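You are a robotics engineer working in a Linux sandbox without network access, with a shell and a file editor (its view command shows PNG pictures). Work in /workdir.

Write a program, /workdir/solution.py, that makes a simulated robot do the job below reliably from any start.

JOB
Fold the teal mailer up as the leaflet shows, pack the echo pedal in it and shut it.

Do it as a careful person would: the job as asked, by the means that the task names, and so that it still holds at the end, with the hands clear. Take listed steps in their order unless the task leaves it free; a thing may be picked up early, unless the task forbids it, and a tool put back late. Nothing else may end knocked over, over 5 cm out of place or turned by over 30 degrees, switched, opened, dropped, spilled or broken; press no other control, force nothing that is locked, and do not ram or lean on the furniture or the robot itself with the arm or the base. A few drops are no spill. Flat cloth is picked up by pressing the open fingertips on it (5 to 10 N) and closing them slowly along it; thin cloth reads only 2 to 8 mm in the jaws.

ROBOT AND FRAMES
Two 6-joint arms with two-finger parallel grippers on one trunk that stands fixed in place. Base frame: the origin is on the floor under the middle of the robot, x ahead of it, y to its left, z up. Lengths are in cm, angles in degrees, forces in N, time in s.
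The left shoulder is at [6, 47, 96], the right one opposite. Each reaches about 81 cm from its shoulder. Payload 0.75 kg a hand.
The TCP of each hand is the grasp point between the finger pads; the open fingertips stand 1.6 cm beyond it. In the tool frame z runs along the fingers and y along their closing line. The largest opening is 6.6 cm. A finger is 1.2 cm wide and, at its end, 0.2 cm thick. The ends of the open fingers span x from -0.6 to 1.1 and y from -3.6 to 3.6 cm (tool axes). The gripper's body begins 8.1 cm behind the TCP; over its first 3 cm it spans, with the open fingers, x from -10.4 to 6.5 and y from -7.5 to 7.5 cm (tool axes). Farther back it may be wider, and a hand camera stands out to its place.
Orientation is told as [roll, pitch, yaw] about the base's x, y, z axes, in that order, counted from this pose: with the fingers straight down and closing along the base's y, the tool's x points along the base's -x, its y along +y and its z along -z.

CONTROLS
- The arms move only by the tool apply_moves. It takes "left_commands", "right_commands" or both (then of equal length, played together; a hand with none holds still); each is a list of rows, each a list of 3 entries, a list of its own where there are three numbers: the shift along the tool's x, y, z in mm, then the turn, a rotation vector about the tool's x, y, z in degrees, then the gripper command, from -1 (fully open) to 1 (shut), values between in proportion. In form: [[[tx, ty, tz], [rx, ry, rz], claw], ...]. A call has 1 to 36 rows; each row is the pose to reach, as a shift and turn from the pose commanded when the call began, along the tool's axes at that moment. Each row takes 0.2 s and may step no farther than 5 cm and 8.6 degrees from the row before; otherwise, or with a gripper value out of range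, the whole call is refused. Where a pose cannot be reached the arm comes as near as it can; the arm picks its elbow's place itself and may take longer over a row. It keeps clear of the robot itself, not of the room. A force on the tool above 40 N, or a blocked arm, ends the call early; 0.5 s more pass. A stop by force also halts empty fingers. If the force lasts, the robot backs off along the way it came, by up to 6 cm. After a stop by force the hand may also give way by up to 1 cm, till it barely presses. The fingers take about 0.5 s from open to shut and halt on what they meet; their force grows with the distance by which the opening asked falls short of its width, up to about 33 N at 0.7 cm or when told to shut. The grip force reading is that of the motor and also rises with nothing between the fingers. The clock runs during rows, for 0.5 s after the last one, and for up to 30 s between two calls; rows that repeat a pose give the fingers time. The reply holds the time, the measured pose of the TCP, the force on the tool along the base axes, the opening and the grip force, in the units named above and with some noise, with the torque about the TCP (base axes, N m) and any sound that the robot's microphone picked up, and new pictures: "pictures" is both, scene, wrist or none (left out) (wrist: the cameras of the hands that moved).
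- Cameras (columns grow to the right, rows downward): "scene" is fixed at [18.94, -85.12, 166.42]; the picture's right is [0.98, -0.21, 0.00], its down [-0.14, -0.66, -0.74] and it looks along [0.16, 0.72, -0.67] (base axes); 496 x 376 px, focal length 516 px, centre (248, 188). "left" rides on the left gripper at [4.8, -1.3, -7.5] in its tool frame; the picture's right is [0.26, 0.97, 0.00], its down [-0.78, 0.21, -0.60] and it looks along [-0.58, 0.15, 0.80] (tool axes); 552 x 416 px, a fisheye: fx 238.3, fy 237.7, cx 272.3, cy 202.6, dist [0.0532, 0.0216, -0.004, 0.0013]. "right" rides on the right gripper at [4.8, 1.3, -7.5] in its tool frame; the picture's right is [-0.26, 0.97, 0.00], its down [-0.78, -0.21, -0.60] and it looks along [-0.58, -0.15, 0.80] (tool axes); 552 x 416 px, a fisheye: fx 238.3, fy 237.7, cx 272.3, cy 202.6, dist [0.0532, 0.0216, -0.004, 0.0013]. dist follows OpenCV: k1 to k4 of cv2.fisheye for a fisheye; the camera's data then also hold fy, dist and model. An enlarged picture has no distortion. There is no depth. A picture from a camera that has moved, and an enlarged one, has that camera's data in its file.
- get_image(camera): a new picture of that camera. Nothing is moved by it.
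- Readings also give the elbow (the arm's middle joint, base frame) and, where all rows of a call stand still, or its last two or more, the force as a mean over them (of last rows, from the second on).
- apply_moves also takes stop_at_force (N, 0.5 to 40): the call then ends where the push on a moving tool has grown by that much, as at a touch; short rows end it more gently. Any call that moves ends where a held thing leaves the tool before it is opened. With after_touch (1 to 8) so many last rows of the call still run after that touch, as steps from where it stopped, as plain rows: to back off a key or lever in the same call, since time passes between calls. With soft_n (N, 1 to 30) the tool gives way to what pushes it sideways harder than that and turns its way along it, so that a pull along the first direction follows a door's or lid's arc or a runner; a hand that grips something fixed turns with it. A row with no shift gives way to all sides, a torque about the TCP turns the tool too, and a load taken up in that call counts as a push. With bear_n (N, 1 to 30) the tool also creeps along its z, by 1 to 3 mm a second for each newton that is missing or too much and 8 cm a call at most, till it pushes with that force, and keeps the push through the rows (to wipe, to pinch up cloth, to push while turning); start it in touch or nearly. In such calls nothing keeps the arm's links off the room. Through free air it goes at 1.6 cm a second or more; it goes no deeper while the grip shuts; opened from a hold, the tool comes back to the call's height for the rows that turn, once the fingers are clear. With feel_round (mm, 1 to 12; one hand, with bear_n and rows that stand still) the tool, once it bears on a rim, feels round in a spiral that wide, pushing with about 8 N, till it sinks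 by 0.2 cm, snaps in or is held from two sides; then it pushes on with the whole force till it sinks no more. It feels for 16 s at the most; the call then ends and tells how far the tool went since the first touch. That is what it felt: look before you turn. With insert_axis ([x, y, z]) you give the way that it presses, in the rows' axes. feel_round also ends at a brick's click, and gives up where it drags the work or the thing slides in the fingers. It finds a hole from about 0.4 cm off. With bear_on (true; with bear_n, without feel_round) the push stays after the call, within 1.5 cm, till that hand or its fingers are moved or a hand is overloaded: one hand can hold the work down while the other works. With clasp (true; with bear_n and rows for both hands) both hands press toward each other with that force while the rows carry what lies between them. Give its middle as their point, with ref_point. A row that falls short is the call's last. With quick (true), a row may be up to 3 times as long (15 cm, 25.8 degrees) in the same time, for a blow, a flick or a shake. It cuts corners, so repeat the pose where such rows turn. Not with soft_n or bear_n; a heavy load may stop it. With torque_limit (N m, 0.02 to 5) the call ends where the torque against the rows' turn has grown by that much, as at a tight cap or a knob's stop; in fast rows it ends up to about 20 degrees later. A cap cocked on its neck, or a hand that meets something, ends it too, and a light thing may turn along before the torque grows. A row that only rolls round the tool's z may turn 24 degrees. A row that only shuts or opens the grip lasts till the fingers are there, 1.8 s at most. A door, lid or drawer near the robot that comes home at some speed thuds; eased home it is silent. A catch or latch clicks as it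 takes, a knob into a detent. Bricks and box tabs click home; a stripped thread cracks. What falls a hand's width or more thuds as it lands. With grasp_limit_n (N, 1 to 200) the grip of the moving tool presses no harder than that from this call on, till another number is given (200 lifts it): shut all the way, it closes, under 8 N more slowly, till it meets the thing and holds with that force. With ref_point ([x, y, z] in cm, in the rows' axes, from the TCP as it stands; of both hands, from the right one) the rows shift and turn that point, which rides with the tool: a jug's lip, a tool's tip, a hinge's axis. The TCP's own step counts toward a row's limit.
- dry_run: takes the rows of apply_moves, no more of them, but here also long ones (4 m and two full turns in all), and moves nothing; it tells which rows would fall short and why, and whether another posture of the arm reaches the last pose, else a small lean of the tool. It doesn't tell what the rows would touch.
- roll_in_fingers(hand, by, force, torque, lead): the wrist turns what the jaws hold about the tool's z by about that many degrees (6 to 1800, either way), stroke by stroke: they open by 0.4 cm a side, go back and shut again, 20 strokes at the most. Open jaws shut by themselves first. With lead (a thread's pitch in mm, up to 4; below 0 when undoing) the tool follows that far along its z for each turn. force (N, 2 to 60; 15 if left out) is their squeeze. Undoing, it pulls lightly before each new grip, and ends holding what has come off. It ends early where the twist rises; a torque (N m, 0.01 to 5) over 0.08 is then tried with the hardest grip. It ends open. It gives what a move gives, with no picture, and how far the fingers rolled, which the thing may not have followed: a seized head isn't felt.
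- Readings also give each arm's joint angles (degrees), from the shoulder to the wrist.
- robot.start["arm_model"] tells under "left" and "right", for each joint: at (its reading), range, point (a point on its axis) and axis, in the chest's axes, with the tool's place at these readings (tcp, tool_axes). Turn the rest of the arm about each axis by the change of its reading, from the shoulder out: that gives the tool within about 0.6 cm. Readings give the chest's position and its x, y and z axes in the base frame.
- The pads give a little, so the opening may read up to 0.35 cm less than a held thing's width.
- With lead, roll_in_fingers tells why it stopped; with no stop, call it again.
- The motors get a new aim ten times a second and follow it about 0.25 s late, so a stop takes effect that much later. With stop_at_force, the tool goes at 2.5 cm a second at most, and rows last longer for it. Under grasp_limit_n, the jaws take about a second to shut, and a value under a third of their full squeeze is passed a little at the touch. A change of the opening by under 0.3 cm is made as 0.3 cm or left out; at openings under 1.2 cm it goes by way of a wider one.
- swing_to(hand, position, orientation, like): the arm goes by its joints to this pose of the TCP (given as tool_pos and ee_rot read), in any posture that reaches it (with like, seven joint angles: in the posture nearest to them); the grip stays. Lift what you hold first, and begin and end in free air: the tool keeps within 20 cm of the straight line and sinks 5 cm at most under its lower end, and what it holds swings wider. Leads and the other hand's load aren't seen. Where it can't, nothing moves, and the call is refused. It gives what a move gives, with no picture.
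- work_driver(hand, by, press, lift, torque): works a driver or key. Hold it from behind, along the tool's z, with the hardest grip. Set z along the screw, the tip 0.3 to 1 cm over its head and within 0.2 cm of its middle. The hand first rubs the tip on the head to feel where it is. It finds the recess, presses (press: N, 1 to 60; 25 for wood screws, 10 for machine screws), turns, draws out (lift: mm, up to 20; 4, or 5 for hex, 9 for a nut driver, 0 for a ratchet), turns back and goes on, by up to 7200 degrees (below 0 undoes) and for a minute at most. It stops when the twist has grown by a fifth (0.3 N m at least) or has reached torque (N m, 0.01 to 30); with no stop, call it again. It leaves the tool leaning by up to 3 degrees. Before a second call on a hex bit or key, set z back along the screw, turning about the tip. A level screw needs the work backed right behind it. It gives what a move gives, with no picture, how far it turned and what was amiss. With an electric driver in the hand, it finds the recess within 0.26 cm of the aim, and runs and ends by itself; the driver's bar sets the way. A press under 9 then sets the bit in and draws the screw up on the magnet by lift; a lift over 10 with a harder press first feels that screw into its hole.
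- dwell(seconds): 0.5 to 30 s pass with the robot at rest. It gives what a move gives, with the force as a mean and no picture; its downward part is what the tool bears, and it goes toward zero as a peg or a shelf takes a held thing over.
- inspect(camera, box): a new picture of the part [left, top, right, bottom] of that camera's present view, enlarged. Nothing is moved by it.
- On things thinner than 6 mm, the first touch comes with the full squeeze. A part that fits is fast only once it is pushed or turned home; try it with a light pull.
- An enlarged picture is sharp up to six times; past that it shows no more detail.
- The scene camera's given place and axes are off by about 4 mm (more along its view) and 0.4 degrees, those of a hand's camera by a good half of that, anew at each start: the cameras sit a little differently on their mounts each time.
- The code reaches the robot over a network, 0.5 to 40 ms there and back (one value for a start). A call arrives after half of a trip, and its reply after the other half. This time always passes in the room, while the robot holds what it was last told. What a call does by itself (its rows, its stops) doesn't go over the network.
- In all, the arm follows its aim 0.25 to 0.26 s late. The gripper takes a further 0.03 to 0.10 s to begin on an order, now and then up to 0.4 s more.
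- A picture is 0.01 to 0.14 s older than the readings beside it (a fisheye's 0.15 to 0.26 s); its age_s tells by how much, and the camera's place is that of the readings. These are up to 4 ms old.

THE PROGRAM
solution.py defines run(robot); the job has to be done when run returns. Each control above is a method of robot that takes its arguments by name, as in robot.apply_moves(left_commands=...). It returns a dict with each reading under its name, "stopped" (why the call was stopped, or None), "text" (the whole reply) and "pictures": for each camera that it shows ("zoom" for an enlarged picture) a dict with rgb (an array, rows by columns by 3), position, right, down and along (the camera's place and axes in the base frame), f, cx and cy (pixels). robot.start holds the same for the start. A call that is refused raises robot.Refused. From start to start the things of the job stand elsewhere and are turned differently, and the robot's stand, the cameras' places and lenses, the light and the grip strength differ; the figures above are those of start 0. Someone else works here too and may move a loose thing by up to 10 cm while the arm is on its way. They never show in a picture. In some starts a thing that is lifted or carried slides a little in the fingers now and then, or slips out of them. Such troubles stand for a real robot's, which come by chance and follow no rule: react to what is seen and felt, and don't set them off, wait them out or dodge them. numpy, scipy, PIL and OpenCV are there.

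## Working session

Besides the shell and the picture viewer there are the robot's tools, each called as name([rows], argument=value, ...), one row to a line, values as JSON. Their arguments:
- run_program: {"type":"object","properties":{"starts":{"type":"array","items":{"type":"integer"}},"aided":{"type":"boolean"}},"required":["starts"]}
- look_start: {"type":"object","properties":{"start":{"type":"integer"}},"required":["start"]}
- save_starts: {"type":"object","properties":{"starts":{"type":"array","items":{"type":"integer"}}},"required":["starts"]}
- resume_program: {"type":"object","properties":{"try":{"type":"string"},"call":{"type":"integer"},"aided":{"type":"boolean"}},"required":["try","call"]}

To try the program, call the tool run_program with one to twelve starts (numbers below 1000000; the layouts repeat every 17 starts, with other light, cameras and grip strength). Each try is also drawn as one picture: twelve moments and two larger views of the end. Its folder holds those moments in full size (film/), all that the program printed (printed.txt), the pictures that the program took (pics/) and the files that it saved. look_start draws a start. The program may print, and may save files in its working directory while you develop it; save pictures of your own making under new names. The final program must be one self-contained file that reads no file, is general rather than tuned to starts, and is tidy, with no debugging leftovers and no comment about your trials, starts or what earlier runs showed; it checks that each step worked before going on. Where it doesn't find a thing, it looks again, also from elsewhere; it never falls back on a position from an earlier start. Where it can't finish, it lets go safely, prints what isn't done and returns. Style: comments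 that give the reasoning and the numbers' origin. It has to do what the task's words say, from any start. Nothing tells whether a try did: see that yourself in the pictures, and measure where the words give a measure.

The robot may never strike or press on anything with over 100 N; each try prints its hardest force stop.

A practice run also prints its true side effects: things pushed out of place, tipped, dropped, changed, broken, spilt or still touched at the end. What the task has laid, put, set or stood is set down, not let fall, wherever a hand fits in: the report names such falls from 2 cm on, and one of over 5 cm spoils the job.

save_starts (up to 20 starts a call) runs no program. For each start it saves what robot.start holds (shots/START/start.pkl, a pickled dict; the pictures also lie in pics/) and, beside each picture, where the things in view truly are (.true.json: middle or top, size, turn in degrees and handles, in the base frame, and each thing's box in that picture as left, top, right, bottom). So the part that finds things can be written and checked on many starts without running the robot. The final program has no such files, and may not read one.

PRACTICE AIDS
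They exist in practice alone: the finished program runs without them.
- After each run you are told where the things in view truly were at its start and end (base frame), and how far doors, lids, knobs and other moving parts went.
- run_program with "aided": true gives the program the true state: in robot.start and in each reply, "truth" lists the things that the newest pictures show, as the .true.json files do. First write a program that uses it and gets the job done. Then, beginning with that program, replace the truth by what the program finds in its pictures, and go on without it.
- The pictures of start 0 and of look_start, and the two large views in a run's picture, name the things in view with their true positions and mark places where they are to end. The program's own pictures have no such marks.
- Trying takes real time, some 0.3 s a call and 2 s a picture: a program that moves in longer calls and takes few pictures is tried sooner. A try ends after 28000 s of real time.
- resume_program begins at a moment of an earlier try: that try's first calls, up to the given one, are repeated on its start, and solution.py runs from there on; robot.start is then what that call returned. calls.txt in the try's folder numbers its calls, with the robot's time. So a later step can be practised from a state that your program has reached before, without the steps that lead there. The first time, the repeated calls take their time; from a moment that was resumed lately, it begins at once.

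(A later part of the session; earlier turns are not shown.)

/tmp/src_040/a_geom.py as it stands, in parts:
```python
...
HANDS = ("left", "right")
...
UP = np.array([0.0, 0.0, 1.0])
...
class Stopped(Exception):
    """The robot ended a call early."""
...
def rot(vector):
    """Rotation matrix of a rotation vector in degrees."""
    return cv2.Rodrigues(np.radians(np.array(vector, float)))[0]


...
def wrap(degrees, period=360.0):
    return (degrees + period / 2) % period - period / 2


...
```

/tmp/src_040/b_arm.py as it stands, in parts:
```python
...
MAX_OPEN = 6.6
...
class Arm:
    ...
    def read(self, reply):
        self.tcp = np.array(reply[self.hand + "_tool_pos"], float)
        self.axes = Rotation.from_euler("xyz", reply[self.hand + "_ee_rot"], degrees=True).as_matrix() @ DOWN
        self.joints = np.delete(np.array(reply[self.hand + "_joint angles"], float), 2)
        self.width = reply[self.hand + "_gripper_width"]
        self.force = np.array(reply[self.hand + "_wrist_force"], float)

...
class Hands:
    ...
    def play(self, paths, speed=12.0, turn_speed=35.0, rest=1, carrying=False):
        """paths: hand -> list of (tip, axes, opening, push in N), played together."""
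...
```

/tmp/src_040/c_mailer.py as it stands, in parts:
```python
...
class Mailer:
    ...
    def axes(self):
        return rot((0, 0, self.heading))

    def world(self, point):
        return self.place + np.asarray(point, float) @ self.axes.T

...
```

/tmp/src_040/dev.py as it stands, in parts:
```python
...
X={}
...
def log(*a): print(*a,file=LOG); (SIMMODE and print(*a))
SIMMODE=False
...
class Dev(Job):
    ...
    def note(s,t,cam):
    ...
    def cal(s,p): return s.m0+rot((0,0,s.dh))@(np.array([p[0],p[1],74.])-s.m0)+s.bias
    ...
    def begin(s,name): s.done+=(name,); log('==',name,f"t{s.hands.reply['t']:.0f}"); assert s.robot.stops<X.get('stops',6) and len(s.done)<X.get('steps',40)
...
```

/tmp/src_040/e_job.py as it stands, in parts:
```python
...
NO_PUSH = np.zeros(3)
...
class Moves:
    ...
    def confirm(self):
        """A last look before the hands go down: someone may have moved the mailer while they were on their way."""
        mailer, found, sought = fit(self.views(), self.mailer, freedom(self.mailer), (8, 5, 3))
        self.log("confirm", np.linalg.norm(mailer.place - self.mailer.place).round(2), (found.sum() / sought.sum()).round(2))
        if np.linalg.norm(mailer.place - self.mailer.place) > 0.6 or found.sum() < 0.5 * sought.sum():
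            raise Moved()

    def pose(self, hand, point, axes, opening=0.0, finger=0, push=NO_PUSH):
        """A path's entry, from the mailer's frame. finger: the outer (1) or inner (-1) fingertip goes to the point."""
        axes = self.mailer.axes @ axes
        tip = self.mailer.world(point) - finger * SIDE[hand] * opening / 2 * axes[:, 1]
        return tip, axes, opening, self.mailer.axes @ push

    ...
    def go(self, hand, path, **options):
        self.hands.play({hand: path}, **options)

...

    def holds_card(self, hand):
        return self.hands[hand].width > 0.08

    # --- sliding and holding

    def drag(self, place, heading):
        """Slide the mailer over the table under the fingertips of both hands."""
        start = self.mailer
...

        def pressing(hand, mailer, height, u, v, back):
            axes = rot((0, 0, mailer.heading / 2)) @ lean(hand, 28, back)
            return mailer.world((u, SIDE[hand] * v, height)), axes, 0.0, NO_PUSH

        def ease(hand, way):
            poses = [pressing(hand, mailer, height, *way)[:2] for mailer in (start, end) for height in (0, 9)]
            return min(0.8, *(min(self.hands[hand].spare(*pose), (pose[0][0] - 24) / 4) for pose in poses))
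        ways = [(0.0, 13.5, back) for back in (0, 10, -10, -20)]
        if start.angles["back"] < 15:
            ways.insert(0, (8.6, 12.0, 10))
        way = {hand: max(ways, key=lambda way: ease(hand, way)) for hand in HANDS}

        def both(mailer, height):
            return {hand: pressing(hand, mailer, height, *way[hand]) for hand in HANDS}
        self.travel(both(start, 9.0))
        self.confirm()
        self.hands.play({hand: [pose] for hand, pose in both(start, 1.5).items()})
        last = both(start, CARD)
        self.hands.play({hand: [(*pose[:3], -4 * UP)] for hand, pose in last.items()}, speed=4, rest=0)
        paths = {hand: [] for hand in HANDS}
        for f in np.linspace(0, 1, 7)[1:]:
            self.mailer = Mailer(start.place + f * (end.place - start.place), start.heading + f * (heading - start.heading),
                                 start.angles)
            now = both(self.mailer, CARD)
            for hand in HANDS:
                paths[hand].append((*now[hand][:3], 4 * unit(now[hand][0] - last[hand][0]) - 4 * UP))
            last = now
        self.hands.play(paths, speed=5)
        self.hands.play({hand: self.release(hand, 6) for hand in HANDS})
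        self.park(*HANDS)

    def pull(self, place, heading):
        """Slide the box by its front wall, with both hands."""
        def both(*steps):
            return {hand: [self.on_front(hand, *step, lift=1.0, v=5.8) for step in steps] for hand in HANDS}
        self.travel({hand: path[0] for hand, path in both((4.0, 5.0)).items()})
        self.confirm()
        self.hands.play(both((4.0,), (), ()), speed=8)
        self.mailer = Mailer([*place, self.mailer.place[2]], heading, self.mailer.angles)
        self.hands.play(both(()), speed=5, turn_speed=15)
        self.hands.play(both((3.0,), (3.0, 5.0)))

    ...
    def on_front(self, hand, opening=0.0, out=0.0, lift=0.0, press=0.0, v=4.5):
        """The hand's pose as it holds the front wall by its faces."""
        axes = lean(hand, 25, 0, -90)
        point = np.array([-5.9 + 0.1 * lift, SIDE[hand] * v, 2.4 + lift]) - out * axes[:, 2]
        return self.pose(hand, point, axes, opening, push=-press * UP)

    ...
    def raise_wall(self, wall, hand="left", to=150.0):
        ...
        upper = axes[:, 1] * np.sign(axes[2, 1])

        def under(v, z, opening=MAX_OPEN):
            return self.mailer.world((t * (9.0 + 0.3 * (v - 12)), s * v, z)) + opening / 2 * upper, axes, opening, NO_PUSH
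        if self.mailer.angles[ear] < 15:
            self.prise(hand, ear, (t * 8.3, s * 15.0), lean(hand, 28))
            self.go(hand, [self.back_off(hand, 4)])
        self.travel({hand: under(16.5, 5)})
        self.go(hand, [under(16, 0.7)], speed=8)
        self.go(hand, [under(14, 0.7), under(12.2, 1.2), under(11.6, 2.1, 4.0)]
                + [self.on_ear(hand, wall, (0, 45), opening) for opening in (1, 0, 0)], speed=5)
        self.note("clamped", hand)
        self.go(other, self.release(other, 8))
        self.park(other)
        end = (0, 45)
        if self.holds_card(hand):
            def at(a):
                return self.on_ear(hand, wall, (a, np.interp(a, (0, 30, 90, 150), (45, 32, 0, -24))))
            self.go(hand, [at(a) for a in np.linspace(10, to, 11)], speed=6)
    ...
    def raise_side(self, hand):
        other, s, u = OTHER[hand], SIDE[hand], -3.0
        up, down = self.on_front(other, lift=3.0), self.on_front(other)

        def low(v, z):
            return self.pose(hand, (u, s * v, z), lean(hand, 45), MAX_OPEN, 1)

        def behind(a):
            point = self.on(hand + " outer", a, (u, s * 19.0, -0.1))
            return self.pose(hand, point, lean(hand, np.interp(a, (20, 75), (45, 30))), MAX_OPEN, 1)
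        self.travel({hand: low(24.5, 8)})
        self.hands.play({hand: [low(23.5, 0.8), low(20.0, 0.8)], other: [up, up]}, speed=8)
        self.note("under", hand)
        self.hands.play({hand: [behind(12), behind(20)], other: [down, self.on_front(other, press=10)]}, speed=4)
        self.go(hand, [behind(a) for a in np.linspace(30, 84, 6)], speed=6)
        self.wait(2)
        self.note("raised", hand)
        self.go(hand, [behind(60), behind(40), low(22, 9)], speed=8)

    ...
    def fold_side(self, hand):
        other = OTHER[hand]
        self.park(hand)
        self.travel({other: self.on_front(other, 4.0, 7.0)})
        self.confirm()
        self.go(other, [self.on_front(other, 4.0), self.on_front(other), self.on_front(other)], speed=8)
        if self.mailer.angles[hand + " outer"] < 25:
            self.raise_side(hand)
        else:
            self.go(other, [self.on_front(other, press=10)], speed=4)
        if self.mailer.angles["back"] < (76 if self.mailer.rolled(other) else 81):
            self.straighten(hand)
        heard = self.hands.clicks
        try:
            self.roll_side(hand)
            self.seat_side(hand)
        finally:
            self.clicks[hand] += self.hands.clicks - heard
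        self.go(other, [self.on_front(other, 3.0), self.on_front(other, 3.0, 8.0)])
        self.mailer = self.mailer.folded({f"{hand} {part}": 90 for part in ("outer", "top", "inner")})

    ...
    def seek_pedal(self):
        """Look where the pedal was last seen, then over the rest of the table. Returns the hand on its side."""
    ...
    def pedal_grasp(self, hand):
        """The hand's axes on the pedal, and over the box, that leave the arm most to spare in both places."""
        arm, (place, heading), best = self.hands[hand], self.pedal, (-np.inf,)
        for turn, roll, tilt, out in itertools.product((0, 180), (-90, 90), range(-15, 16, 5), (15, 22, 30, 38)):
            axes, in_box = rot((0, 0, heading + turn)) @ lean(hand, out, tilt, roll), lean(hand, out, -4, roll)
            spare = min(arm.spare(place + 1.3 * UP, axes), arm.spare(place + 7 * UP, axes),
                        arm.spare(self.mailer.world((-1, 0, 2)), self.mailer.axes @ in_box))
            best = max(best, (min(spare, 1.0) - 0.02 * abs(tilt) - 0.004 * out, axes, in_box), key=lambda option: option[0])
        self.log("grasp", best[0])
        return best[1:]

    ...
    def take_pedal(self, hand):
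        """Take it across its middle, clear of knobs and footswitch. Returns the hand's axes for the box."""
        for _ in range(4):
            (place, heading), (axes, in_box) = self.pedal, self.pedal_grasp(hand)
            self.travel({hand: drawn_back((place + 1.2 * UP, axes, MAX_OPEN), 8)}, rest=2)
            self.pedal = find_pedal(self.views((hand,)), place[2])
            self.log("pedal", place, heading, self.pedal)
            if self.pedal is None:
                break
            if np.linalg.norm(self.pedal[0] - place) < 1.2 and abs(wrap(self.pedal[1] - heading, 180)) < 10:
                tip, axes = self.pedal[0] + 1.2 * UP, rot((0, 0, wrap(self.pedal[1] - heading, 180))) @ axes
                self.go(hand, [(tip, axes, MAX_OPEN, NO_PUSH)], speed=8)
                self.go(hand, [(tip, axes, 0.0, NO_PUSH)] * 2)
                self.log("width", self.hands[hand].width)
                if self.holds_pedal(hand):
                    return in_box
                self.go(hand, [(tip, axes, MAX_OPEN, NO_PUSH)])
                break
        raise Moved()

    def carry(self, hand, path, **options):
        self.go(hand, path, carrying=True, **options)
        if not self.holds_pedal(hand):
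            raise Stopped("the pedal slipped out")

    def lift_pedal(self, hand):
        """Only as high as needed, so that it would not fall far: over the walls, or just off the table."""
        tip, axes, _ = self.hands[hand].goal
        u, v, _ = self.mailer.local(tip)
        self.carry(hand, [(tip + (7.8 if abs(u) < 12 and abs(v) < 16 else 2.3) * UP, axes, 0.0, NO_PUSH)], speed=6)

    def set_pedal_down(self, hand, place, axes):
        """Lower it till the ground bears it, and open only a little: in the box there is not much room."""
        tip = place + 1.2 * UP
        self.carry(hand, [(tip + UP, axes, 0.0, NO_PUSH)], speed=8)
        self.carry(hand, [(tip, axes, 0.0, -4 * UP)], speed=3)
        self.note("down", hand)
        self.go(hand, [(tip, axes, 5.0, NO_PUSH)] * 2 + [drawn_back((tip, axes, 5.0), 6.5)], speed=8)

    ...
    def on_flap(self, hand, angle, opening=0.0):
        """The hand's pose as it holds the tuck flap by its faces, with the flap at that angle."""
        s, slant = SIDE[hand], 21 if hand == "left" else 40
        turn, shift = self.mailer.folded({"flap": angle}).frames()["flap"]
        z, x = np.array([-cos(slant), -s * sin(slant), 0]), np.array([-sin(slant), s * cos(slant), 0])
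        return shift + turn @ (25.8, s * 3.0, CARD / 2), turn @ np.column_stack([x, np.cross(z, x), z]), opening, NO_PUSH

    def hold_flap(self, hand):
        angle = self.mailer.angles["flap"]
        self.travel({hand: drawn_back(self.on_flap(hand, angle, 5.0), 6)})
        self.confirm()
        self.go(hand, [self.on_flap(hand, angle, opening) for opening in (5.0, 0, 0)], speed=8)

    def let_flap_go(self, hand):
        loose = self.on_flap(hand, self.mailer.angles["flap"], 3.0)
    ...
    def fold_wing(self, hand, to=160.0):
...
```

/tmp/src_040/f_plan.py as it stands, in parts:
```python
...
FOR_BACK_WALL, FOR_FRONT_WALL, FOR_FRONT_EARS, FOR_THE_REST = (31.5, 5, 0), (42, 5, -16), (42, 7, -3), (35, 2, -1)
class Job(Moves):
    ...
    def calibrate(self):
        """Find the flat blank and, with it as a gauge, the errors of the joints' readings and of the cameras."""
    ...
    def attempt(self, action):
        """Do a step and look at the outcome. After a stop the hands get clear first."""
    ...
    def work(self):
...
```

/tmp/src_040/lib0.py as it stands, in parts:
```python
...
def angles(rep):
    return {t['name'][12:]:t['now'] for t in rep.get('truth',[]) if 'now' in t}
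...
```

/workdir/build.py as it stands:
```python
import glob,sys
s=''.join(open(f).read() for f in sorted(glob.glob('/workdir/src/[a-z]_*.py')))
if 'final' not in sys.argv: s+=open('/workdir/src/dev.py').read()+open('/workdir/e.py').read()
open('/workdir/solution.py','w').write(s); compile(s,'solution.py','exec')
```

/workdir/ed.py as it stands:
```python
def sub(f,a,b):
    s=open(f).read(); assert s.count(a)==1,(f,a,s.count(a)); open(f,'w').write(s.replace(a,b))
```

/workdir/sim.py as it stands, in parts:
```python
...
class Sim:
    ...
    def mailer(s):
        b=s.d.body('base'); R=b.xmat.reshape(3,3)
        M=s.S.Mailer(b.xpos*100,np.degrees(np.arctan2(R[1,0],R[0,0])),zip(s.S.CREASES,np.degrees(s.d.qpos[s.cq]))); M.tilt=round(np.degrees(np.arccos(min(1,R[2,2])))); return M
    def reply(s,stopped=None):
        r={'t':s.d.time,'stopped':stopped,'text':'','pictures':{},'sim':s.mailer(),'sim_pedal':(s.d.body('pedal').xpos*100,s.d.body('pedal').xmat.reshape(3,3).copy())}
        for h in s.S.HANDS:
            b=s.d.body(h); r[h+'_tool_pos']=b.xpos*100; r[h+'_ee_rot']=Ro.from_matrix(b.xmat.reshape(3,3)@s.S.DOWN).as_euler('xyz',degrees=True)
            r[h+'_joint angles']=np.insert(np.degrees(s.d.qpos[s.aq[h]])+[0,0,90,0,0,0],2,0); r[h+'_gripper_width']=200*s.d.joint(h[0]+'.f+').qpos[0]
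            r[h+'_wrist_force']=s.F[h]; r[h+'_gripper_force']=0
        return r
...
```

```bash
cd /workdir && python - <<'E'
from ed import sub
f='src/e_job.py'
sub(f,"found.sum() < 0.5 * sought.sum()","found.sum() < 0.35 * sought.sum()")
sub(f,"""        def under(v, z, opening=MAX_OPEN):
            return self.mailer.world((t * (9.0 + 0.3 * (v - 12)), s * v, z)) + opening / 2 * upper, axes, opening, NO_PUSH
""","""        def under(v, z, opening=MAX_OPEN):
            return self.mailer.world((t * (9.0 + 0.15 * (v - 12)), s * v, z)) + opening / 2 * upper, axes, opening, NO_PUSH
""")
sub(f,"""        self.go(hand, [under(16, 0.7)], speed=8)
        self.go(hand, [under(14, 0.7), under(12.2, 1.2), under(11.6, 2.1, 4.0)]
""","""        self.go(hand, [under(16, 0.8)], speed=8)
        self.go(hand, [under(13.8, 0.8), under(13.3, 1.9), under(12.5, 2.8), under(11.6, 2.1, 4.0)]
""")
sub(f,"""    def holds_card(self, hand):
        return self.hands[hand].width > 0.08
""","""    def holds_card(self, hand):
        return self.hands[hand].width > 0.08

    def check_grip(self, *hands):
        if not all(map(self.holds_card, hands)):
            raise Stopped("no card between the fingers")
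""")
sub(f,"""        self.hands.play(both((4.0,), (), ()), speed=8)
""","""        self.hands.play(both((4.0,), (), ()), speed=8)
        self.check_grip(*HANDS)
""")
sub(f,"""        self.note("under", hand)
""","""        self.check_grip(other)
        self.note("under", hand)
""")
sub(f,"""        self.go(other, [self.on_front(other, 4.0), self.on_front(other), self.on_front(other)], speed=8)
""","""        self.go(other, [self.on_front(other, 4.0), self.on_front(other), self.on_front(other)], speed=8)
        self.check_grip(other)
""")
sub(f,"""        self.go(hand, [self.on_flap(hand, angle, opening) for opening in (5.0, 0, 0)], speed=8)
""","""        self.go(hand, [self.on_flap(hand, angle, opening) for opening in (5.0, 0, 0)], speed=8)
        self.check_grip(hand)
""")
sub(f,"""        ways = [(0.0, 13.5, back) for back in (0, 10, -10, -20)]
        if start.angles["back"] < 15:
            ways.insert(0, (8.6, 12.0, 10))
""","""        ways = [(0.0, v, back) for v in (13.5, 19.0) for back in (0, 10, -10, -20)]
        if start.angles["back"] < 15:
            ways = [(8.6, 12.0, 10)] + ways + [(17.0, v, back) for v in (7.5, 11.0) for back in (10, -10)]
""")
sub(f,"range(-15, 16, 5), (15, 22, 30, 38)):","range(-30, 31, 5), (15, 22, 30, 38)):")
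sub(f,"""                tip, axes = self.pedal[0] + 1.2 * UP, rot((0, 0, wrap(self.pedal[1] - heading, 180))) @ axes
""","""                axes = rot((0, 0, wrap(self.pedal[1] - heading, 180))) @ axes
                tip = self.pedal[0] + max(1.2, 0.5 + MAX_OPEN / 2 * abs(axes[2, 1])) * UP
""")
sub('src/f_plan.py',"""        for hand in HANDS:
            if angles[hand + " wing"] < 80:
                return f"fold the {hand} wing", FOR_THE_REST, lambda: self.fold_wing(hand)
        if angles["flap"] < 40 and angles["lid"] < 25:
            return "fold the tuck flap", FOR_THE_REST, self.fold_flap
""","""        if angles["lid"] < 25:
            for hand in HANDS:
                if angles[hand + " wing"] < 80:
                    return f"fold the {hand} wing", FOR_THE_REST, lambda: self.fold_wing(hand)
            if angles["flap"] < 40:
                return "fold the tuck flap", FOR_THE_REST, self.fold_flap
""")
E
cat > e.py <<'E'
SIM=dict(place=(35.9,0),heading=-27,mu_card=.7,mu_finger=1.5,pedal=(57,-21.4,9))
def steps(J):
    J.calibrate(); H=J.hands
    def rel(tag):
        if SIMMODE: return
        T=[t for t in J.robot.get_image(camera='right')['truth'] if t['name']=='echo pedal']
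        p,A=H['right'].pose()
        log(tag,J.robot.n,f"t{H.reply['t']:.0f} w{H['right'].width}",((J.cal(T[0]['centre'])+UP*(T[0]['centre'][2]-74.3)-p)@A).round(1) if T else None,T and T[0]['tilt'])
    for k in range(3):
        def act():
            h=J.seek_pedal(); J.take_pedal(h); J.lift_pedal(h); rel('lift'); tip,axes,_=H[h].goal
            for d in ((-5,-6,0),(-5,-6,5),(-8,5,5),(0,-3,5),(0,-3,0)):
                J.carry(h,[(tip+d,axes,0.,NO_PUSH)]); rel('carry')
            J.set_pedal_down(h,np.r_[tip[:2],J.mailer.place[2]],axes)
        J.begin('pedal'); J.attempt(act)
    J.tries.clear(); X['steps']=6
    try: J.calibrate=lambda:0; J.work()
    except AssertionError: pass
E
sh ls.sh 2>&1 | cut -c1-170 | grep "^==\|look\|Error\|FAIL\|DONE\|STOP\|interr\|File\|clamped" | tail -26
```

```text
== pedal t22
24 look [35.90 0.00 h-27.0]  
== pedal t52
39 look [35.90 0.00 h-27.0]  
== pedal t81
54 look [35.90 0.00 h-27.0]  
== move the mailer to raise the back wall t109
61 look [31.72 4.85 h-0.1]  
== raise the back wall t125
    75 clamped l.be46 w0.23
83 look [28.92 6.49 h-12.4] back85 l.be-5 r.be-19 
== move the mailer to raise the front wall t180
DONE 6
```

```bash
cd /workdir && python - <<'E'
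s=open('e.py').read(); s=s[:s.index("    J.tries.clear()")]; open('e.py','w').write(s)
E
python build.py; cp e.py /tmp/e_slip.py
```

```text
(no output)
```

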